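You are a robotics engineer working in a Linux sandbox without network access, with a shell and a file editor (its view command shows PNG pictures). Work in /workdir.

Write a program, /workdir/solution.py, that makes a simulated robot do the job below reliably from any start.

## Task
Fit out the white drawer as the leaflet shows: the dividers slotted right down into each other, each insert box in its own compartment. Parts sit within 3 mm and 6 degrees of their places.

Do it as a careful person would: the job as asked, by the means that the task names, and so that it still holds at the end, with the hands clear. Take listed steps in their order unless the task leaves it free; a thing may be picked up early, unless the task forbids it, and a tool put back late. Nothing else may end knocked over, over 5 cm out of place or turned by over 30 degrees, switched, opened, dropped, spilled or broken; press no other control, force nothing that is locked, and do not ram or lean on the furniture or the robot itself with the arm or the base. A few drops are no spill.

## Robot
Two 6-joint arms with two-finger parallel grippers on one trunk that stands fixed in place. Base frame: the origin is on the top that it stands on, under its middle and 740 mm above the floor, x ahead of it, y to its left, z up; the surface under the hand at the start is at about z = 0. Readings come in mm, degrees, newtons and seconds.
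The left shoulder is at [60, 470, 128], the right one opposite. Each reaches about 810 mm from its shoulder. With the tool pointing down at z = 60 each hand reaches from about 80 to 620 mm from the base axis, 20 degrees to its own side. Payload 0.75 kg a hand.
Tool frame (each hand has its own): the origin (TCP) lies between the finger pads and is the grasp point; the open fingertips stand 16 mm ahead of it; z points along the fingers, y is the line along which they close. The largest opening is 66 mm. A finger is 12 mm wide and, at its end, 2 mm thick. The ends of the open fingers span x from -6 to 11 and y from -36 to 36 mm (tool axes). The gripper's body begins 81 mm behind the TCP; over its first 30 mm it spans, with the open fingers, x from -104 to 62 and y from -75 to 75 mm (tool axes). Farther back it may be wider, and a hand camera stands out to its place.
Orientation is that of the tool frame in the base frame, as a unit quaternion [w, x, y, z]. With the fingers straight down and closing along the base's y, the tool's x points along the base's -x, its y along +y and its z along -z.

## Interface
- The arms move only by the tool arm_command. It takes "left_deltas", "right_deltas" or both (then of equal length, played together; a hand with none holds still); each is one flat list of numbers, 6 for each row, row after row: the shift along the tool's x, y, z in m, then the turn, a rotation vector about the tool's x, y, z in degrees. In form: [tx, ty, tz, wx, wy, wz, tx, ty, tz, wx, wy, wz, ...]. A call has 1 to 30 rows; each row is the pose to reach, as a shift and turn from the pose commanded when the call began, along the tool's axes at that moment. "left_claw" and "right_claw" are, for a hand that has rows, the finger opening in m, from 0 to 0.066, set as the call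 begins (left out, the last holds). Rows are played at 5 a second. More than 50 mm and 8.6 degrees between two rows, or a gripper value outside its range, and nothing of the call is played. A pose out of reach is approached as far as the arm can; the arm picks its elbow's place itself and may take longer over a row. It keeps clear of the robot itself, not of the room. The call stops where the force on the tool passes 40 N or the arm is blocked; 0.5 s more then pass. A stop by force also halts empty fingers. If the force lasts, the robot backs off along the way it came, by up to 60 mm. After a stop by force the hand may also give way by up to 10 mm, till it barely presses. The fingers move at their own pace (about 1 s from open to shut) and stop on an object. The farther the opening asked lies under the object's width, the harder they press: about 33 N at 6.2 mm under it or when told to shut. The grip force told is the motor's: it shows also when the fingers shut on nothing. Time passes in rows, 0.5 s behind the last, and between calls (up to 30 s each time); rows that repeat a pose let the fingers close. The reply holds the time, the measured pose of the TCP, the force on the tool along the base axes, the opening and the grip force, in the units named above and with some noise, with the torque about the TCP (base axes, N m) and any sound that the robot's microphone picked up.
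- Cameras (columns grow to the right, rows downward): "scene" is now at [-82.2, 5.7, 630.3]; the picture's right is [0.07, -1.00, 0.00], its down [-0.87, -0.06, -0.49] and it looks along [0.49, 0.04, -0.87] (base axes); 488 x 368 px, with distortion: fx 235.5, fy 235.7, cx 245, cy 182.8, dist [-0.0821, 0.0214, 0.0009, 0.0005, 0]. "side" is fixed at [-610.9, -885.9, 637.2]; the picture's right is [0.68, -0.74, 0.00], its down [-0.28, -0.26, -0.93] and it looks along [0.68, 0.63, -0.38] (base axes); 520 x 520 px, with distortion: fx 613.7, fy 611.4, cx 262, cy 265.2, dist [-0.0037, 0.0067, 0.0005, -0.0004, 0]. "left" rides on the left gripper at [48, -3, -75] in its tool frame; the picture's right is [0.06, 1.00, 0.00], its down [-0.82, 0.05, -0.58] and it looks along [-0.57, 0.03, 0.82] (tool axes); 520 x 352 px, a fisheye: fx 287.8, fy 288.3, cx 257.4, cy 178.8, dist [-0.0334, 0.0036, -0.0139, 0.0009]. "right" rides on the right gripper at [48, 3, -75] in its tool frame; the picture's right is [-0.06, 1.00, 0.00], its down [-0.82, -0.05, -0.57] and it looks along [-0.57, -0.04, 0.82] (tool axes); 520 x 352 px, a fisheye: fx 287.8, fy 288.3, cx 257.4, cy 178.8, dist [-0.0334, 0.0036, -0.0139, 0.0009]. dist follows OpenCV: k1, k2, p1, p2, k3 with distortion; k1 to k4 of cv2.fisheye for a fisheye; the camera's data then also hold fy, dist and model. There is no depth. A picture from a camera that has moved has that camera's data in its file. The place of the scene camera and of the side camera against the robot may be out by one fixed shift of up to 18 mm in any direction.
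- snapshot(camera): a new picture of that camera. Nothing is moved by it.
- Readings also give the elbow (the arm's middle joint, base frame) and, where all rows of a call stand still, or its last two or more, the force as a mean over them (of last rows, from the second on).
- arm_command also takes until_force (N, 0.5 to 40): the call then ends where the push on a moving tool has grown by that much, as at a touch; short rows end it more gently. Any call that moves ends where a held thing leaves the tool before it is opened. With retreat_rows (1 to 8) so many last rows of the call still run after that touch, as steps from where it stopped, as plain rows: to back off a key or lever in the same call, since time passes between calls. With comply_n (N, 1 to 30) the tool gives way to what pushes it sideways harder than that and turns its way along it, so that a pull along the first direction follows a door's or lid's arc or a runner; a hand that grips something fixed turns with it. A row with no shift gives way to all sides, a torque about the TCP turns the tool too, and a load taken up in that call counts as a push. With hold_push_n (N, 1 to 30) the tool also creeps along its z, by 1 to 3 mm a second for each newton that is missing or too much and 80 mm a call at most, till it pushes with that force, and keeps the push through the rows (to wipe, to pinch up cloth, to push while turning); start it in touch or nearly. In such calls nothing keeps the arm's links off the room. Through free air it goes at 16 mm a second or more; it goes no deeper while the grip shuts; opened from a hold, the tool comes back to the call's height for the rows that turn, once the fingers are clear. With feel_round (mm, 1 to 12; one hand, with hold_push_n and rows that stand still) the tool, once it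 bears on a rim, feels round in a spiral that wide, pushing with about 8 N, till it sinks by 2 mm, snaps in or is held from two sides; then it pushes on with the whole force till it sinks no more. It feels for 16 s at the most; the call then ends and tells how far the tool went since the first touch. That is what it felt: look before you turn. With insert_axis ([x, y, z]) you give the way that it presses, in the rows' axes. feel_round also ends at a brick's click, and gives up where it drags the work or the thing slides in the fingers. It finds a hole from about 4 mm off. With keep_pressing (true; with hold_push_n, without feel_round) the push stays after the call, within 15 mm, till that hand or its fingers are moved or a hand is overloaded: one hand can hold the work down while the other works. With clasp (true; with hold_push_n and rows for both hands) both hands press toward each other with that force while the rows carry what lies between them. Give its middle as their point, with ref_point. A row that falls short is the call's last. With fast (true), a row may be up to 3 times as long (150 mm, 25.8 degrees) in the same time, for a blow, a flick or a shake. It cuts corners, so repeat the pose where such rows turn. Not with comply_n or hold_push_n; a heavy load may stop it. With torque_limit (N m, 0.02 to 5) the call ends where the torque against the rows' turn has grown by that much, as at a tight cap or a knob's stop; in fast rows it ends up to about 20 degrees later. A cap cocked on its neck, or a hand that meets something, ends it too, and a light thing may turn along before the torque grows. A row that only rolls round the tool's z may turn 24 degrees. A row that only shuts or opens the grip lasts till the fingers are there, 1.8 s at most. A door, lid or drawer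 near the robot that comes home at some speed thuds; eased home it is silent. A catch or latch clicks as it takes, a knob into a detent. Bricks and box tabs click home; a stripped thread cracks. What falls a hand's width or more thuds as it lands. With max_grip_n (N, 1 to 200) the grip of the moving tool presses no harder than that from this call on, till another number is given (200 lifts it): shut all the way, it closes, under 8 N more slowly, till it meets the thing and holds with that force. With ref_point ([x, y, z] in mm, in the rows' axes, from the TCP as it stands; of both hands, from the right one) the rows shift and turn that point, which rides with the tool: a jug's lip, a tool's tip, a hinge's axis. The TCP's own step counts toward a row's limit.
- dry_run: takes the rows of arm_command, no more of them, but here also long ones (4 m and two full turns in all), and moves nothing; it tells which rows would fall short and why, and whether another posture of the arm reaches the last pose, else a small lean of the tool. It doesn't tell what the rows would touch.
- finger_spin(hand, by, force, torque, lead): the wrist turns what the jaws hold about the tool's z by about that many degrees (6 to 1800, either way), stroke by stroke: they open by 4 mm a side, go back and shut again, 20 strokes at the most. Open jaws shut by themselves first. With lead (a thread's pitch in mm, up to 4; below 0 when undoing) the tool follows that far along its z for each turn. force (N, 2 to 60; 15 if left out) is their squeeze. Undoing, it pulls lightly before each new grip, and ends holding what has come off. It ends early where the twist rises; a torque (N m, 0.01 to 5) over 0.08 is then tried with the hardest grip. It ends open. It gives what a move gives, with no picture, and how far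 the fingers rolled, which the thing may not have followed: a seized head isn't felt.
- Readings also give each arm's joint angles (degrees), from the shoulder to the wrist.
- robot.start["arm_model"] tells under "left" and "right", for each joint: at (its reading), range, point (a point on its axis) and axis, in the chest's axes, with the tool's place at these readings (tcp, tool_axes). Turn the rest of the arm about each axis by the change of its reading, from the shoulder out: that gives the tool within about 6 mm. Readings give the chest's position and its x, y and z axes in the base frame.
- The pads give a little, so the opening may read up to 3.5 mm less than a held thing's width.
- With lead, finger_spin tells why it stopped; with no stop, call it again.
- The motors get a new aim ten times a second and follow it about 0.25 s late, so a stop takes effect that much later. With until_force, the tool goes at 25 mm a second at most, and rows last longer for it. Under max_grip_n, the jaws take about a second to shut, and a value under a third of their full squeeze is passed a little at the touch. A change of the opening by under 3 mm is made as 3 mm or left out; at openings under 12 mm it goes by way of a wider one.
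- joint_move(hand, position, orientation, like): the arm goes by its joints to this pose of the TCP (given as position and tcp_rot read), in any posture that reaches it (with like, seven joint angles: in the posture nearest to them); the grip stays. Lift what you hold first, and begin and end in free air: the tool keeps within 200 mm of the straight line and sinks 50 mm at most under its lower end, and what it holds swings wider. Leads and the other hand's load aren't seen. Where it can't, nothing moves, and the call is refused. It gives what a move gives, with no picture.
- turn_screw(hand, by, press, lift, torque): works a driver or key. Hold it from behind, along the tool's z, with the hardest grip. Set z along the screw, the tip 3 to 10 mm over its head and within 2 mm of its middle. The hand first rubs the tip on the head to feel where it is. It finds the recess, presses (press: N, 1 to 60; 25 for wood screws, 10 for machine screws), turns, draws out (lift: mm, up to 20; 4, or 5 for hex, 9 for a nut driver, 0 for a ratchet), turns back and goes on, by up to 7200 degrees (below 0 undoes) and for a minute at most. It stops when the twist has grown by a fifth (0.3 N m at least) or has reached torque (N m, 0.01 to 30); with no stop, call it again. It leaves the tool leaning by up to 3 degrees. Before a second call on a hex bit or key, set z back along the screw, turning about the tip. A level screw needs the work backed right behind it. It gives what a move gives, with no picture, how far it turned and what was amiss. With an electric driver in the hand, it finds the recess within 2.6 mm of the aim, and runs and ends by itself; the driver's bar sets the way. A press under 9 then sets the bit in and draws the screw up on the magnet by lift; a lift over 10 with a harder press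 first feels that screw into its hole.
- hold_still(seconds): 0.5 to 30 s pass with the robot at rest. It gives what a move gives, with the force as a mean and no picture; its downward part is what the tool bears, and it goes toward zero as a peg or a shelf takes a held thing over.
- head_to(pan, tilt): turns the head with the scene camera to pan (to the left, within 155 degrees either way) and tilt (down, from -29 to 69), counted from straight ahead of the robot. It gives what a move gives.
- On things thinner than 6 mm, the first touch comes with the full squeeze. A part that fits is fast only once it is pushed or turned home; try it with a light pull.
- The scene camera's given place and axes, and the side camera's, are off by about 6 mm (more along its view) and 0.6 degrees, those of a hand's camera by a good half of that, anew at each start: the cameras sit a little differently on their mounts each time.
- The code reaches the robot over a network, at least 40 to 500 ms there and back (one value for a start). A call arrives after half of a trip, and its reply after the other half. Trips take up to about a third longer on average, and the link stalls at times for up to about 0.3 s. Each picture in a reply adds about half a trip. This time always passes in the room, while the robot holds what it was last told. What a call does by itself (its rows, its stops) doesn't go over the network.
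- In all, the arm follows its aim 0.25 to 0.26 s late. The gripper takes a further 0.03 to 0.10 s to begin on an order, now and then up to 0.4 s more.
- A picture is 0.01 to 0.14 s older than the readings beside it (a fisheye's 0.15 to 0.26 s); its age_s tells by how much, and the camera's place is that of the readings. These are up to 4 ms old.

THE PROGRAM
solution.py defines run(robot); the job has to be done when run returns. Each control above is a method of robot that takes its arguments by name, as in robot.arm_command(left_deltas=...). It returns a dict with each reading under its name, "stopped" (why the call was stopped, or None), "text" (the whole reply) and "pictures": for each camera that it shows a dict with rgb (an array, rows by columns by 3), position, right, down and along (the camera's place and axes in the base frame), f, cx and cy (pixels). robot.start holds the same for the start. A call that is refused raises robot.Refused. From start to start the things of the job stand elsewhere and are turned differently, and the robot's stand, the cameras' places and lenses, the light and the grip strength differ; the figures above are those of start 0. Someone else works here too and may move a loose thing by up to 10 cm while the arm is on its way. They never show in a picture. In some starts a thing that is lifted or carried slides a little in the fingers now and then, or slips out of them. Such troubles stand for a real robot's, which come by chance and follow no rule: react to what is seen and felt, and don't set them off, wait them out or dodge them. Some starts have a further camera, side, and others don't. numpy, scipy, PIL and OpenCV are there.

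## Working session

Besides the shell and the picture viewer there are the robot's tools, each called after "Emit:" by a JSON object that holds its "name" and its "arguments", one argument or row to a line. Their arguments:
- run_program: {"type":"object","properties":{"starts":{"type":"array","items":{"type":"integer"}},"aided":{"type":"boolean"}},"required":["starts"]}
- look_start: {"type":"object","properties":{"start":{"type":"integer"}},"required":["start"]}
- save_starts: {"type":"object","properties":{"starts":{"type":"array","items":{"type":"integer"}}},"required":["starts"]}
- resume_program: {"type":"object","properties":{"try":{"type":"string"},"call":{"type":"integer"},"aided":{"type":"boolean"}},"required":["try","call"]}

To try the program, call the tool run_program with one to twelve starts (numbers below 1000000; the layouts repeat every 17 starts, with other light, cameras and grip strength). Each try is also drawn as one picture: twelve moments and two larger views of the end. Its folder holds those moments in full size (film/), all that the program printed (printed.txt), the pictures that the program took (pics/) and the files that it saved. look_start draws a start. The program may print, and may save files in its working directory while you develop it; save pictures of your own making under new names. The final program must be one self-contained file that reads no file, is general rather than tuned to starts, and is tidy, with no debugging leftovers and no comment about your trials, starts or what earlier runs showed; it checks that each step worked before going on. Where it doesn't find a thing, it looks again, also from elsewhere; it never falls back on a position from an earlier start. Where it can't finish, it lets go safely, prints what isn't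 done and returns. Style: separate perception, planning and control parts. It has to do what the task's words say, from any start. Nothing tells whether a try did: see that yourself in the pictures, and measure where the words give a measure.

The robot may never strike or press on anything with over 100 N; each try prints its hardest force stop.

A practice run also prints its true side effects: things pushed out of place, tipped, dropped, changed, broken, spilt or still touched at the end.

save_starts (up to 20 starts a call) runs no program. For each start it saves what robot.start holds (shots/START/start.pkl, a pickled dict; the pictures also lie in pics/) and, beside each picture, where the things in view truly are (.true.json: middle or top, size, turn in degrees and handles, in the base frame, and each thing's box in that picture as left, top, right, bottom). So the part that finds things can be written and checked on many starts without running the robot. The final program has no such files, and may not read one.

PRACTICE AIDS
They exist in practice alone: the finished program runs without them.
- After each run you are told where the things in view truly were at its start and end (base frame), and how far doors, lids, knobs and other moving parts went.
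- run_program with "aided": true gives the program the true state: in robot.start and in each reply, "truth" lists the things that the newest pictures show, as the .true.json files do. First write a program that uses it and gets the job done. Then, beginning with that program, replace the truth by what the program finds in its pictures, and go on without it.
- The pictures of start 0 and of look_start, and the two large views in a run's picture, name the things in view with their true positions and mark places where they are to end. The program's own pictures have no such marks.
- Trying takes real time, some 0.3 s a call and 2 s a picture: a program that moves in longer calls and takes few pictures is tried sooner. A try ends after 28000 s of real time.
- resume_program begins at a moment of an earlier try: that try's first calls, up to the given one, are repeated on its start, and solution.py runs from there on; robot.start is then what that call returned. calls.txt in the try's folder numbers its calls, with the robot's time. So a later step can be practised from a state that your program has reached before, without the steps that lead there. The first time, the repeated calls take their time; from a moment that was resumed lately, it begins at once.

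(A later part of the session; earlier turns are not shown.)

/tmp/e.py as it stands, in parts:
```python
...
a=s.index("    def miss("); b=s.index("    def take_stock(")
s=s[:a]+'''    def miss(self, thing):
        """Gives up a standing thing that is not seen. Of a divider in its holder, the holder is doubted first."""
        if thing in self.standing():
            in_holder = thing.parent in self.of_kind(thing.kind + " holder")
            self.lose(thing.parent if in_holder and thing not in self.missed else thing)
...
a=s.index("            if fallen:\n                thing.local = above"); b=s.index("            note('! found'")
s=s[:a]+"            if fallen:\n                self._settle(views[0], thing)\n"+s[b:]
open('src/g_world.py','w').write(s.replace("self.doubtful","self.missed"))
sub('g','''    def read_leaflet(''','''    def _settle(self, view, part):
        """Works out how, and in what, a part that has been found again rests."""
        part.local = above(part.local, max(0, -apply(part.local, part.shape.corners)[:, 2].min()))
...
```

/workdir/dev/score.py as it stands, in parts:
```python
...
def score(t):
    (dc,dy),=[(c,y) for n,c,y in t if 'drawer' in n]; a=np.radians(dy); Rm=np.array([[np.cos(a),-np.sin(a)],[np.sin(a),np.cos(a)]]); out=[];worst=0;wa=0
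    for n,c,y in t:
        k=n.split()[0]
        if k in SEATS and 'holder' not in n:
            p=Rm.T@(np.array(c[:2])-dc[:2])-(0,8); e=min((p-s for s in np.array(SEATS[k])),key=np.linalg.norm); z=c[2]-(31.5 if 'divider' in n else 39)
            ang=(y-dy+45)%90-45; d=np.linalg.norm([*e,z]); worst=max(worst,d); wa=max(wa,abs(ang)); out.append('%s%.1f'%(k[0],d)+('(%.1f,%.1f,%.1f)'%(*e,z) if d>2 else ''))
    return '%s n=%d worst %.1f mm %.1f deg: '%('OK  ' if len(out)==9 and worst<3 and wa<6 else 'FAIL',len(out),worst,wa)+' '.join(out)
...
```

Emit:
{"name": "run_program", "arguments": {
  "starts": [1012,1013,1014,1015,1016,1017,1018,1019,1020,1021,1022,1023]
}}

```text
start 1012: the program ran to its end; ended at 681 s after 442 calls; force stops 0; side effects: none; picture: runs/031_start1012/film.png
truly, at the start (base frame, mm): white drawer middle [293.0, 87.0, 31.0], turned -89.0 degrees; long divider middle [215.0, 356.0, 29.0], turned -110.0 degrees; long divider middle [271.0, 336.0, 29.0], turned -110.0 degrees; short divider middle [180.0, -231.0, 29.0], turned -64.0 degrees; short divider middle [225.0, -209.0, 29.0], turned -64.0 degrees; short divider middle [270.0, -187.0, 29.0], turned -64.0 degrees; red insert box middle [530.0, 378.0, 30.0], turned 3.0 degrees; red insert box middle [391.0, -143.0, 30.0], turned 63.0 degrees; blue insert box middle [470.0, -259.0, 30.0], turned -135.0 degrees; blue insert box middle [381.0, 289.0, 30.0], turned -82.0 degrees; wide slotted holder middle [225.0, -209.0, 11.0], turned -64.0 degrees; short slotted holder middle [243.0, 346.0, 11.0], turned -110.0 degrees; leaflet middle [599.0, 50.0, 133.0], turned -90.0 degrees
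truly, at the end (base frame, mm): white drawer middle [293.0, 87.0, 31.0], turned -89.0 degrees; long divider middle [328.0, 87.0, 32.0], turned -89.0 degrees; long divider middle [275.0, 86.0, 32.0], turned -89.0 degrees; short divider middle [302.0, 32.0, 32.0], turned -179.0 degrees; short divider middle [301.0, 140.0, 32.0], turned -179.0 degrees; short divider middle [302.0, 86.0, 32.0], turned -179.0 degrees; red insert box middle [245.0, 167.0, 39.0], turned 0.0 degrees; red insert box middle [357.0, 7.0, 39.0], turned 91.0 degrees; blue insert box middle [249.0, 59.0, 39.0], turned -179.0 degrees; blue insert box middle [301.0, 112.0, 39.0], turned -179.0 degrees; short slotted holder middle [243.0, 346.0, 11.0], turned -110.0 degrees; wide slotted holder middle [222.0, -210.0, 11.0], turned -64.0 degrees
The drawer is fitted out.

start 1013: the program ran to its end; ended at 665 s after 390 calls; force stops 0; side effects: none; picture: runs/031_start1013/film.png
truly, at the start (base frame, mm): white drawer middle [289.0, -54.0, 31.0], turned -89.0 degrees; long divider middle [174.0, 260.0, 29.0], turned -92.0 degrees; long divider middle [234.0, 258.0, 29.0], turned -92.0 degrees; short divider middle [131.0, -315.0, 29.0], turned -67.0 degrees; short divider middle [177.0, -296.0, 29.0], turned -67.0 degrees; short divider middle [223.0, -276.0, 29.0], turned -67.0 degrees; red insert box middle [317.0, 272.0, 30.0], turned -93.0 degrees; red insert box middle [349.0, -309.0, 30.0], turned -91.0 degrees; blue insert box middle [381.0, -441.0, 30.0], turned 36.0 degrees; blue insert box middle [328.0, 166.0, 30.0], turned 118.0 degrees; leaflet middle [521.0, -102.0, 133.0], turned -90.0 degrees; wide slotted holder middle [177.0, -296.0, 11.0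], turned -67.0 degrees; short slotted holder middle [204.0, 259.0, 11.0], turned -92.0 degrees
truly, at the end (base frame, mm): white drawer middle [289.0, -54.0, 31.0], turned -89.0 degrees; long divider middle [323.0, -53.0, 32.0], turned -89.0 degrees; long divider middle [270.0, -54.0, 32.0], turned -89.0 degrees; short divider middle [298.0, -107.0, 32.0], turned -179.0 degrees; short divider middle [297.0, -54.0, 32.0], turned -179.0 degrees; short divider middle [296.0, 1.0, 32.0], turned -179.0 degrees; red insert box middle [240.0, 26.0, 39.0], turned -89.0 degrees; red insert box middle [353.0, -133.0, 39.0], turned 1.0 degrees; blue insert box middle [244.0, -83.0, 39.0], turned 1.0 degrees; blue insert box middle [295.0, -27.0, 39.0], turned 91.0 degrees; wide slotted holder middle [176.0, -297.0, 11.0], turned -67.0 degrees; short slotted holder middle [202.0, 260.0, 11.0], turned -92.0 degrees; leaflet middle [521.0, -102.0, 133.0], turned -90.0 degrees
The drawer is fitted out.

start 1014: the program ran to its end; ended at 692 s after 415 calls; force stops 0; side effects: none; picture: runs/031_start1014/film.png
truly, at the start (base frame, mm): white drawer middle [368.0, 46.0, 31.0], turned -93.0 degrees; long divider middle [176.0, 333.0, 29.0], turned -106.0 degrees; long divider middle [233.0, 316.0, 29.0], turned -106.0 degrees; short divider middle [203.0, -201.0, 29.0], turned -84.0 degrees; short divider middle [253.0, -196.0, 29.0], turned -84.0 degrees; short divider middle [302.0, -191.0, 29.0], turned -84.0 degrees; red insert box middle [446.0, 369.0, 30.0], turned -51.0 degrees; red insert box middle [428.0, -143.0, 30.0], turned -111.0 degrees; blue insert box middle [500.0, -246.0, 30.0], turned -47.0 degrees; blue insert box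 middle [409.0, 295.0, 30.0], turned -87.0 degrees; short slotted holder middle [204.0, 324.0, 11.0], turned -106.0 degrees; wide slotted holder middle [253.0, -196.0, 11.0], turned -84.0 degrees; leaflet middle [599.0, 50.0, 133.0], turned -90.0 degrees
truly, at the end (base frame, mm): white drawer middle [368.0, 46.0, 31.0], turned -93.0 degrees; long divider middle [349.0, 47.0, 32.0], turned -93.0 degrees; long divider middle [403.0, 44.0, 32.0], turned -93.0 degrees; short divider middle [376.0, 46.0, 32.0], turned 177.0 degrees; short divider middle [373.0, -8.0, 32.0], turned 177.0 degrees; short divider middle [379.0, 99.0, 32.0], turned 177.0 degrees; red insert box middle [327.0, 129.0, 39.0], turned -93.0 degrees; red insert box middle [427.0, -39.0, 39.0], turned -93.0 degrees; blue insert box middle [320.0, 22.0, 39.0], turned -93.0 degrees; blue insert box middle [378.0, 72.0, 39.0], turned 175.0 degrees; short slotted holder middle [204.0, 324.0, 11.0], turned -106.0 degrees; wide slotted holder middle [251.0, -197.0, 11.0], turned -84.0 degrees
Trouble: the red insert box is not seen where it should be
The drawer is fitted out.

start 1015: the program ran to its end; ended at 618 s after 357 calls; force stops 0; side effects: none; picture: runs/031_start1015/film.png
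truly, at the start (base frame, mm): white drawer middle [292.0, 22.0, 31.0], turned 93.0 degrees; long divider middle [225.0, 291.0, 29.0], turned -69.0 degrees; long divider middle [281.0, 312.0, 29.0], turned -69.0 degrees; short divider middle [181.0, -282.0, 29.0], turned -102.0 degrees; short divider middle [230.0, -292.0, 29.0], turned -102.0 degrees; short divider middle [279.0, -302.0, 29.0], turned -102.0 degrees; red insert box middle [393.0, 329.0, 30.0], turned 108.0 degrees; red insert box middle [355.0, -223.0, 30.0], turned 26.0 degrees; blue insert box middle [488.0, -337.0, 30.0], turned -87.0 degrees; blue insert box middle [407.0, 200.0, 30.0], turned -64.0 degrees; short slotted holder middle [253.0, 302.0, 11.0], turned -69.0 degrees; leaflet middle [556.0, -8.0, 133.0], turned -91.0 degrees; wide slotted holder middle [230.0, -292.0, 11.0], turned -102.0 degrees
truly, at the end (base frame, mm): white drawer middle [292.0, 22.0, 31.0], turned 93.0 degrees; long divider middle [257.0, 20.0, 32.0], turned -87.0 degrees; long divider middle [311.0, 23.0, 32.0], turned -87.0 degrees; short divider middle [281.0, 76.0, 32.0], turned -177.0 degrees; short divider middle [284.0, 22.0, 32.0], turned -178.0 degrees; short divider middle [287.0, -32.0, 32.0], turned -177.0 degrees; red insert box middle [226.0, 100.0, 39.0], turned 4.0 degrees; red insert box middle [342.0, -57.0, 39.0], turned 2.0 degrees; blue insert box middle [287.0, -5.0, 39.0], turned 3.0 degrees; blue insert box middle [337.0, 50.0, 39.0], turned 3.0 degrees; short slotted holder middle [252.0, 302.0, 11.0], turned -69.0 degrees; wide slotted holder middle [229.0, -292.0, 11.0], turned -102.0 degrees
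The drawer is fitted out.

start 1016: the program ran to its end; ended at 629 s after 365 calls; force stops 0; side effects: none; picture: runs/031_start1016/film.png
truly, at the start (base frame, mm): white drawer middle [292.0, -50.0, 31.0], turned -90.0 degrees; long divider middle [178.0, 249.0, 29.0], turned -91.0 degrees; long divider middle [238.0, 248.0, 29.0], turned -91.0 degrees; short divider middle [138.0, -255.0, 29.0], turned -108.0 degrees; short divider middle [186.0, -271.0, 29.0], turned -108.0 degrees; short divider middle [234.0, -286.0, 29.0], turned -108.0 degrees; red insert box middle [322.0, 292.0, 30.0], turned 21.0 degrees; red insert box middle [439.0, -137.0, 30.0], turned -113.0 degrees; blue insert box middle [446.0, -392.0, 30.0], turned -88.0 degrees; blue insert box middle [399.0, 167.0, 30.0], turned -64.0 degrees; short slotted holder middle [208.0, 248.0, 11.0], turned -91.0 degrees; wide slotted holder middle [186.0, -271.0, 11.0], turned -108.0 degrees; leaflet middle [604.0, -91.0, 133.0], turned -89.0 degrees
truly, at the end (base frame, mm): white drawer middle [291.0, -50.0, 31.0], turned -90.0 degrees; long divider middle [327.0, -49.0, 32.0], turned -90.0 degrees; long divider middle [273.0, -49.0, 32.0], turned -90.0 degrees; short divider middle [300.0, -103.0, 32.0], turned -180.0 degrees; short divider middle [300.0, -49.0, 32.0], turned -180.0 degrees; short divider middle [300.0, 5.0, 32.0], turned -179.0 degrees; red insert box middle [244.0, 31.0, 39.0], turned 90.0 degrees; red insert box middle [354.0, -132.0, 39.0], turned 0.0 degrees; blue insert box middle [245.0, -76.0, 39.0], turned -89.0 degrees; blue insert box middle [299.0, -22.0, 39.0], turned -90.0 degrees; wide slotted holder middle [186.0, -271.0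, 11.0], turned -108.0 degrees; short slotted holder middle [207.0, 248.0, 11.0], turned -91.0 degrees
The drawer is fitted out.

start 1017: the program ran to its end; ended at 635 s after 359 calls; force stops 0; side effects: none; picture: runs/031_start1017/film.png
truly, at the start (base frame, mm): white drawer middle [260.0, -48.0, 31.0], turned -88.0 degrees; long divider middle [160.0, 263.0, 29.0], turned -115.0 degrees; long divider middle [214.0, 237.0, 29.0], turned -115.0 degrees; short divider middle [184.0, -284.0, 29.0], turned -83.0 degrees; short divider middle [234.0, -278.0, 29.0], turned -83.0 degrees; short divider middle [283.0, -272.0, 29.0], turned -83.0 degrees; red insert box middle [310.0, 227.0, 30.0], turned 1.0 degrees; red insert box middle [373.0, -237.0, 30.0], turned 114.0 degrees; blue insert box middle [449.0, -342.0, 30.0], turned 160.0 degrees; blue insert box middle [366.0, 153.0, 30.0], turned 66.0 degrees; leaflet middle [533.0, -71.0, 133.0], turned -94.0 degrees; wide slotted holder middle [234.0, -278.0, 11.0], turned -83.0 degrees; short slotted holder middle [187.0, 250.0, 11.0], turned -115.0 degrees
truly, at the end (base frame, mm): white drawer middle [260.0, -48.0, 31.0], turned -88.0 degrees; long divider middle [295.0, -46.0, 32.0], turned -88.0 degrees; long divider middle [241.0, -48.0, 32.0], turned -88.0 degrees; short divider middle [270.0, -101.0, 32.0], turned -178.0 degrees; short divider middle [268.0, -47.0, 32.0], turned -178.0 degrees; short divider middle [266.0, 7.0, 32.0], turned -178.0 degrees; red insert box middle [213.0, 32.0, 39.0], turned 92.0 degrees; red insert box middle [325.0, -126.0, 39.0], turned -179.0 degrees; blue insert box middle [216.0, -75.0, 39.0], turned -177.0 degrees; blue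 insert box middle [268.0, -20.0, 39.0], turned 1.0 degrees; wide slotted holder middle [230.0, -279.0, 11.0], turned -84.0 degrees; short slotted holder middle [185.0, 251.0, 11.0], turned -116.0 degrees
The drawer is fitted out.

start 1018: the program ran to its end; ended at 763 s after 435 calls; force stops 0; side effects: none; picture: runs/031_start1018/film.png
truly, at the start (base frame, mm): white drawer middle [330.0, -37.0, 31.0], turned 88.0 degrees; long divider middle [201.0, 257.0, 29.0], turned -72.0 degrees; long divider middle [258.0, 276.0, 29.0], turned -72.0 degrees; short divider middle [89.0, -269.0, 29.0], turned -96.0 degrees; short divider middle [138.0, -274.0, 29.0], turned -96.0 degrees; short divider middle [188.0, -279.0, 29.0], turned -96.0 degrees; red insert box middle [481.0, 274.0, 30.0], turned -86.0 degrees; red insert box middle [350.0, -227.0, 30.0], turned -86.0 degrees; blue insert box middle [430.0, -266.0, 30.0], turned 82.0 degrees; blue insert box middle [344.0, 138.0, 30.0], turned -76.0 degrees; leaflet middle [549.0, 0.0, 133.0], turned -90.0 degrees; short slotted holder middle [229.0, 267.0, 11.0], turned -72.0 degrees; wide slotted holder middle [138.0, -274.0, 11.0], turned -96.0 degrees
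truly, at the end (base frame, mm): white drawer middle [330.0, -37.0, 31.0], turned 88.0 degrees; long divider middle [349.0, -37.0, 32.0], turned -92.0 degrees; long divider middle [295.0, -35.0, 32.0], turned -92.0 degrees; short divider middle [323.0, 17.0, 32.0], turned 178.0 degrees; short divider middle [322.0, -36.0, 32.0], turned 177.0 degrees; short divider middle [320.0, -90.0, 32.0], turned 178.0 degrees; red insert box middle [272.0, 46.0, 39.0], turned -93.0 degrees; red insert box middle [372.0, -120.0, 39.0], turned -92.0 degrees; blue insert box middle [322.0, -65.0, 39.0], turned 178.0 degrees; blue insert box middle [376.0, -13.0, 39.0], turned -2.0 degrees; short slotted holder middle [231.0, 267.0, 11.0], turned -72.0 degrees; wide slotted holder middle [138.0, -274.0, 11.0], turned -96.0 degrees
Trouble: stopped in row 7 (right hand): the held thing left the tool; the commanded pose is now the measured one
Trouble: stopped in row 6 (right hand): the held thing left the tool; the commanded pose is now the measured one
The drawer is fitted out.

start 1019: the program ran to its end; ended at 604 s after 380 calls; force stops 0; side effects: none; picture: runs/031_start1019/film.png
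truly, at the start (base frame, mm): white drawer middle [257.0, 4.0, 31.0], turned 4.0 degrees; long divider middle [187.0, 225.0, 29.0], turned -56.0 degrees; long divider middle [237.0, 259.0, 29.0], turned -56.0 degrees; short divider middle [151.0, -232.0, 29.0], turned -108.0 degrees; short divider middle [198.0, -247.0, 29.0], turned -108.0 degrees; short divider middle [246.0, -262.0, 29.0], turned -108.0 degrees; red insert box middle [352.0, 271.0, 30.0], turned 164.0 degrees; red insert box middle [337.0, -277.0, 30.0], turned 29.0 degrees; blue insert box middle [385.0, -361.0, 30.0], turned 89.0 degrees; blue insert box middle [376.0, 181.0, 30.0], turned 131.0 degrees; wide slotted holder middle [198.0, -247.0, 11.0], turned -108.0 degrees; short slotted holder middle [212.0, 242.0, 11.0], turned -56.0 degrees; leaflet middle [551.0, -69.0, 133.0], turned -89.0 degrees
truly, at the end (base frame, mm): white drawer middle [257.0, 4.0, 31.0], turned 4.0 degrees; long divider middle [256.0, 39.0, 32.0], turned 4.0 degrees; long divider middle [259.0, -15.0, 32.0], turned 4.0 degrees; short divider middle [312.0, 15.0, 32.0], turned -86.0 degrees; short divider middle [258.0, 12.0, 32.0], turned -87.0 degrees; short divider middle [204.0, 9.0, 32.0], turned -86.0 degrees; red insert box middle [333.0, 70.0, 39.0], turned 94.0 degrees; red insert box middle [181.0, -48.0, 39.0], turned 92.0 degrees; blue insert box middle [287.0, -41.0, 39.0], turned -177.0 degrees; blue insert box middle [230.0, 9.0, 39.0], turned 94.0 degrees; wide slotted holder middle [197.0, -247.0, 11.0], turned -107.0 degrees; short slotted holder middle [211.0, 241.0, 11.0], turned -56.0 degrees
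The drawer is fitted out.

start 1020: the program ran to its end; ended at 621 s after 396 calls; force stops 0; side effects: none; picture: runs/031_start1020/film.png
truly, at the start (base frame, mm): white drawer middle [232.0, 21.0, 31.0], turned -96.0 degrees; long divider middle [242.0, 324.0, 29.0], turned -66.0 degrees; long divider middle [296.0, 348.0, 29.0], turned -66.0 degrees; short divider middle [154.0, -259.0, 29.0], turned -75.0 degrees; short divider middle [202.0, -246.0, 29.0], turned -75.0 degrees; short divider middle [251.0, -233.0, 29.0], turned -75.0 degrees; red insert box middle [451.0, 290.0, 30.0], turned 143.0 degrees; red insert box middle [340.0, -191.0, 30.0], turned -115.0 degrees; blue insert box middle [516.0, -387.0, 30.0], turned 123.0 degrees; blue insert box middle [394.0, 210.0, 30.0], turned 0.0 degrees; wide slotted holder middle [202.0, -246.0, 11.0], turned -75.0 degrees; short slotted holder middle [269.0, 336.0, 11.0], turned -66.0 degrees; leaflet middle [549.0, 0.0, 133.0], turned -90.0 degrees
truly, at the end (base frame, mm): white drawer middle [232.0, 21.0, 31.0], turned -96.0 degrees; long divider middle [267.0, 18.0, 32.0], turned -96.0 degrees; long divider middle [213.0, 23.0, 32.0], turned -96.0 degrees; short divider middle [246.0, 74.0, 32.0], turned 175.0 degrees; short divider middle [235.0, -33.0, 32.0], turned 175.0 degrees; short divider middle [240.0, 20.0, 32.0], turned 174.0 degrees; red insert box middle [194.0, 105.0, 39.0], turned 174.0 degrees; red insert box middle [286.0, -67.0, 39.0], turned -97.0 degrees; blue insert box middle [185.0, -4.0, 39.0], turned 85.0 degrees; blue insert box middle [243.0, 46.0, 39.0], turned -96.0 degrees; short slotted holder middle [270.0, 336.0, 11.0], turned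 -66.0 degrees; wide slotted holder middle [202.0, -246.0, 11.0], turned -75.0 degrees
The drawer is fitted out.

start 1021: the program ran to its end; ended at 662 s after 368 calls; force stops 0; side effects: none; picture: runs/031_start1021/film.png
truly, at the start (base frame, mm): white drawer middle [291.0, -99.0, 31.0], turned -95.0 degrees; long divider middle [201.0, 162.0, 29.0], turned -58.0 degrees; long divider middle [252.0, 194.0, 29.0], turned -58.0 degrees; short divider middle [177.0, -350.0, 29.0], turned -84.0 degrees; short divider middle [227.0, -345.0, 29.0], turned -84.0 degrees; short divider middle [276.0, -339.0, 29.0], turned -84.0 degrees; red insert box middle [403.0, 313.0, 30.0], turned 133.0 degrees; red insert box middle [377.0, -285.0, 30.0], turned 49.0 degrees; blue insert box middle [488.0, -373.0, 30.0], turned 137.0 degrees; blue insert box middle [409.0, 98.0, 30.0], turned -176.0 degrees; short slotted holder middle [227.0, 178.0, 11.0], turned -58.0 degrees; leaflet middle [598.0, -94.0, 133.0], turned -91.0 degrees; wide slotted holder middle [227.0, -345.0, 11.0], turned -84.0 degrees
truly, at the end (base frame, mm): white drawer middle [291.0, -99.0, 31.0], turned -95.0 degrees; long divider middle [273.0, -96.0, 32.0], turned -95.0 degrees; long divider middle [326.0, -102.0, 32.0], turned -95.0 degrees; short divider middle [295.0, -152.0, 32.0], turned 175.0 degrees; short divider middle [304.0, -45.0, 32.0], turned 174.0 degrees; short divider middle [299.0, -99.0, 32.0], turned 174.0 degrees; red insert box middle [254.0, -14.0, 39.0], turned 176.0 degrees; red insert box middle [345.0, -186.0, 39.0], turned 83.0 degrees; blue insert box middle [244.0, -121.0, 39.0], turned 174.0 degrees; blue insert box middle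 [301.0, -73.0, 39.0], turned 175.0 degrees; wide slotted holder middle [224.0, -345.0, 11.0], turned -84.0 degrees; short slotted holder middle [229.0, 180.0, 11.0], turned -59.0 degrees
The drawer is fitted out.

start 1022: the program ran to its end; ended at 585 s after 365 calls; force stops 0; side effects: none; picture: runs/031_start1022/film.png
truly, at the start (base frame, mm): white drawer middle [276.0, 54.0, 31.0], turned -106.0 degrees; long divider middle [243.0, 352.0, 29.0], turned -70.0 degrees; long divider middle [299.0, 372.0, 29.0], turned -70.0 degrees; short divider middle [160.0, -178.0, 29.0], turned -124.0 degrees; short divider middle [201.0, -206.0, 29.0], turned -124.0 degrees; short divider middle [242.0, -234.0, 29.0], turned -124.0 degrees; red insert box middle [461.0, 346.0, 30.0], turned -173.0 degrees; red insert box middle [455.0, -126.0, 30.0], turned 75.0 degrees; blue insert box middle [340.0, -206.0, 30.0], turned -160.0 degrees; blue insert box middle [427.0, 252.0, 30.0], turned 157.0 degrees; leaflet middle [605.0, 34.0, 133.0], turned -90.0 degrees; wide slotted holder middle [201.0, -206.0, 11.0], turned -124.0 degrees; short slotted holder middle [271.0, 362.0, 11.0], turned -70.0 degrees
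truly, at the end (base frame, mm): white drawer middle [276.0, 54.0, 31.0], turned -106.0 degrees; long divider middle [310.0, 45.0, 32.0], turned -106.0 degrees; long divider middle [258.0, 59.0, 32.0], turned -106.0 degrees; short divider middle [299.0, 103.0, 32.0], turned 164.0 degrees; short divider middle [270.0, 0.0, 32.0], turned 165.0 degrees; short divider middle [284.0, 52.0, 32.0], turned -15.0 degrees; red insert box middle [254.0, 144.0, 39.0], turned 164.0 degrees; red insert box middle [315.0, -40.0, 39.0], turned 75.0 degrees; blue insert box middle [224.0, 42.0, 39.0], turned 164.0 degrees; blue insert box middle [292.0, 77.0, 39.0], turned 165.0 degrees; short slotted holder middle [270.0, 362.0, 11.0], turned -71.0 degrees; wide slotted holder middle [202.0, -207.0, 11.0], turned -124.0 degrees
The drawer is fitted out.

start 1023: the program ran to its end; ended at 757 s after 385 calls; force stops 0; side effects: none; picture: runs/031_start1023/film.png
truly, at the start (base frame, mm): white drawer middle [289.0, 36.0, 31.0], turned -99.0 degrees; long divider middle [199.0, 381.0, 29.0], turned -87.0 degrees; long divider middle [259.0, 384.0, 29.0], turned -87.0 degrees; short divider middle [158.0, -216.0, 29.0], turned -94.0 degrees; short divider middle [208.0, -220.0, 29.0], turned -94.0 degrees; short divider middle [258.0, -224.0, 29.0], turned -94.0 degrees; red insert box middle [362.0, 256.0, 30.0], turned -55.0 degrees; red insert box middle [352.0, -171.0, 30.0], turned -76.0 degrees; blue insert box middle [479.0, -281.0, 30.0], turned -38.0 degrees; blue insert box middle [532.0, 310.0, 30.0], turned -9.0 degrees; leaflet middle [533.0, 11.0, 133.0], turned -89.0 degrees; wide slotted holder middle [208.0, -220.0, 11.0],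 turned -94.0 degrees; short slotted holder middle [229.0, 382.0, 11.0], turned -87.0 degrees
truly, at the end (base frame, mm): white drawer middle [289.0, 36.0, 31.0], turned -99.0 degrees; long divider middle [270.0, 38.0, 32.0], turned -99.0 degrees; long divider middle [324.0, 29.0, 32.0], turned -99.0 degrees; short divider middle [305.0, 86.0, 32.0], turned 171.0 degrees; short divider middle [297.0, 34.0, 32.0], turned 171.0 degrees; short divider middle [289.0, -19.0, 32.0], turned 171.0 degrees; red insert box middle [257.0, 123.0, 39.0], turned -11.0 degrees; red insert box middle [338.0, -55.0, 39.0], turned -8.0 degrees; blue insert box middle [240.0, 16.0, 39.0], turned -8.0 degrees; blue insert box middle [301.0, 60.0, 39.0], turned -100.0 degrees; short slotted holder middle [228.0, 382.0, 11.0], turned -86.0 degrees; wide slotted holder middle [207.0, -220.0, 11.0], turned -94.0 degrees
The drawer is fitted out.
```

```bash
cd /workdir && cat dev/score.py && ls runs | tail -15 && md5sum solution.py old/solution_030.py
```

```text
import sys,pickle,numpy as np,re
SEATS={'long':[(0,-27),(0,27)],'short':[(-54,0),(0,0),(54,0)],'red':[(-81,-54),(81,54)],'blue':[(27,-54),(-27,0)]}
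def score(t):
    (dc,dy),=[(c,y) for n,c,y in t if 'drawer' in n]; a=np.radians(dy); Rm=np.array([[np.cos(a),-np.sin(a)],[np.sin(a),np.cos(a)]]); out=[];worst=0;wa=0
    for n,c,y in t:
        k=n.split()[0]
        if k in SEATS and 'holder' not in n:
            p=Rm.T@(np.array(c[:2])-dc[:2])-(0,8); e=min((p-s for s in np.array(SEATS[k])),key=np.linalg.norm); z=c[2]-(31.5 if 'divider' in n else 39)
            ang=(y-dy+45)%90-45; d=np.linalg.norm([*e,z]); worst=max(worst,d); wa=max(wa,abs(ang)); out.append('%s%.1f'%(k[0],d)+('(%.1f,%.1f,%.1f)'%(*e,z) if d>2 else ''))
    return '%s n=%d worst %.1f mm %.1f deg: '%('OK  ' if len(out)==9 and worst<3 and wa<6 else 'FAIL',len(out),worst,wa)+' '.join(out)
if __name__=='__main__':
  for d in sys.argv[1:]:
    R=pickle.load(open(d+'/rec.pkl','rb')); t=[r['truth'] for n,k,r in R['calls'] if r.get('truth') and k.get('camera')=='scene'][-1]
    print(d[5:],score([(x['name'],x['centre'],x['yaw']) for x in t])[:200])
030_start288
030_start289
030_start290
031_start1012
031_start1013
031_start1014
031_start1015
031_start1016
031_start1017
031_start1018
031_start1019
031_start1020
031_start1021
031_start1022
031_start1023
92fb0c5318cb6134ea300aa5e3e9fb02  solution.py
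92fb0c5318cb6134ea300aa5e3e9fb02  old/solution_030.py
```

```bash
cd /workdir && ls runs/031_start1018 runs/031_start1018/film && cat runs/031_start1018/printed.txt && cat runs/031_start1014/printed.txt
```

```text
runs/031_start1018:
calls.txt
film
film.png
pics
printed.txt
solution.py

runs/031_start1018/film:
00_0s.png
01_26s.png
02_89s.png
03_116s.png
04_147s.png
05_205s.png
06_263s.png
07_362s.png
08_443s.png
09_554s.png
10_763s.png
11_763s.png
Trouble: stopped in row 7 (right hand): the held thing left the tool; the commanded pose is now the measured one
Trouble: stopped in row 6 (right hand): the held thing left the tool; the commanded pose is now the measured one
The drawer is fitted out.
Trouble: the red insert box is not seen where it should be
The drawer is fitted out.
```

```bash
cd /workdir && cat > dev/s031.py <<'EOF'
import numpy as np,sys
sys.path.insert(0,'dev')
from score import score
D='''1012: 293,87,-89; 328,87,-89; 275,86,-89; 302,32,-179; 301,140,-179; 302,86,-179; 245,167,0; 357,7,91; 249,59,-179; 301,112,-179
1013: 289,-54,-89; 323,-53,-89; 270,-54,-89; 298,-107,-179; 297,-54,-179; 296,1,-179; 240,26,-89; 353,-133,1; 244,-83,1; 295,-27,91
1014: 368,46,-93; 349,47,-93; 403,44,-93; 376,46,177; 373,-8,177; 379,99,177; 327,129,-93; 427,-39,-93; 320,22,-93; 378,72,175
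1015: 292,22,93; 257,20,-87; 311,23,-87; 281,76,-177; 284,22,-178; 287,-32,-177; 226,100,4; 342,-57,2; 287,-5,3; 337,50,3
1016: 291,-50,-90; 327,-49,-90; 273,-49,-90; 300,-103,-180; 300,-49,-180; 300,5,-179; 244,31,90; 354,-132,0; 245,-76,-89; 299,-22,-90
1017: 260,-48,-88; 295,-46,-88; 241,-48,-88; 270,-101,-178; 268,-47,-178; 266,7,-178; 213,32,92; 325,-126,-179; 216,-75,-177; 268,-20,1
1018: 330,-37,88; 349,-37,-92; 295,-35,-92; 323,17,178; 322,-36,177; 320,-90,178; 272,46,-93; 372,-120,-92; 322,-65,178; 376,-13,-2
1019: 257,4,4; 256,39,4; 259,-15,4; 312,15,-86; 258,12,-87; 204,9,-86; 333,70,94; 181,-48,92; 287,-41,-177; 230,9,94
1020: 232,21,-96; 267,18,-96; 213,23,-96; 246,74,175; 235,-33,175; 240,20,174; 194,105,174; 286,-67,-97; 185,-4,85; 243,46,-96
1021: 291,-99,-95; 273,-96,-95; 326,-102,-95; 295,-152,175; 304,-45,174; 299,-99,174; 254,-14,176; 345,-186,83; 244,-121,174; 301,-73,175
1022: 276,54,-106; 310,45,-106; 258,59,-106; 299,103,164; 270,0,165; 284,52,-15; 254,144,164; 315,-40,75; 224,42,164; 292,77,165
1023: 289,36,-99; 270,38,-99; 324,29,-99; 305,86,171; 297,34,171; 289,-19,171; 257,123,-11; 338,-55,-8; 240,16,-8; 301,60,-100'''
N=['white drawer']+['long divider']*2+['short divider']*3+['red insert box']*2+['blue insert box']*2
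for l in D.splitlines():
    s,r=l.split(':'); v=[list(map(float,p.split(','))) for p in r.split(';')]
    print(s,score([(n,np.array([a[0],a[1],32 if 'divider' in n else 39]),a[2]) for n,a in zip(N,v)]))
EOF
python3 dev/s031.py
```

```text
1012 OK   n=9 worst 2.2 mm 1.0 deg: l0.8 l1.3 s1.3 s1.6 s1.6 r0.6 r0.6 b1.5 b2.2(2.1,0.4,0.0)
1013 OK   n=9 worst 1.6 mm 0.0 deg: l1.2 l0.6 s1.0 s0.5 s1.0 r1.6 r1.1 b1.3 b1.5
1014 OK   n=9 worst 1.6 mm 2.0 deg: l0.5 l0.5 s0.7 s0.6 s0.7 r0.8 r1.6 b0.9 b0.8
1015 OK   n=9 worst 1.6 mm 1.0 deg: l0.5 l0.5 s0.7 s0.7 s0.6 r0.4 r0.5 b1.6 b1.5
1016 OK   n=9 worst 1.5 mm 1.0 deg: l1.5 l1.5 s1.5 s1.5 s1.5 r1.0 r1.4 b1.0 b1.0
1017 OK   n=9 worst 1.9 mm 1.0 deg: l0.9 l0.8 s0.9 s0.9 s0.9 r1.9 r0.8 b1.9 b1.2
1018 OK   n=9 worst 1.7 mm 1.0 deg: l0.8 l0.9 s1.0 s0.9 s0.9 r1.1 r1.2 b1.6 b1.7
1019 OK   n=9 worst 1.9 mm 2.0 deg: l1.5 l0.8 s1.9 s1.6 s1.7 r1.6 r1.7 b1.0 b1.2
1020 FAIL n=9 worst 3.3 mm 1.0 deg: l0.8 l0.5 s0.7 s1.0 s0.5 r1.5 r1.3 b3.3(2.8,1.9,0.0) b1.0
1021 OK   n=9 worst 1.8 mm 2.0 deg: l1.7 l0.5 s1.7 s1.1 s0.9 r1.8 r1.1 b1.5 b0.4
1022 OK   n=9 worst 2.0 mm 1.0 deg: l0.9 l0.6 s1.0 s1.3 s0.6 r0.6 r2.0 b1.3 b1.1
1023 OK   n=9 worst 2.2 mm 2.0 deg: l1.1 l1.7 s2.2(2.1,-0.0,0.5) s0.9 s0.8 r0.8 r1.4 b0.8 b1.4
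```

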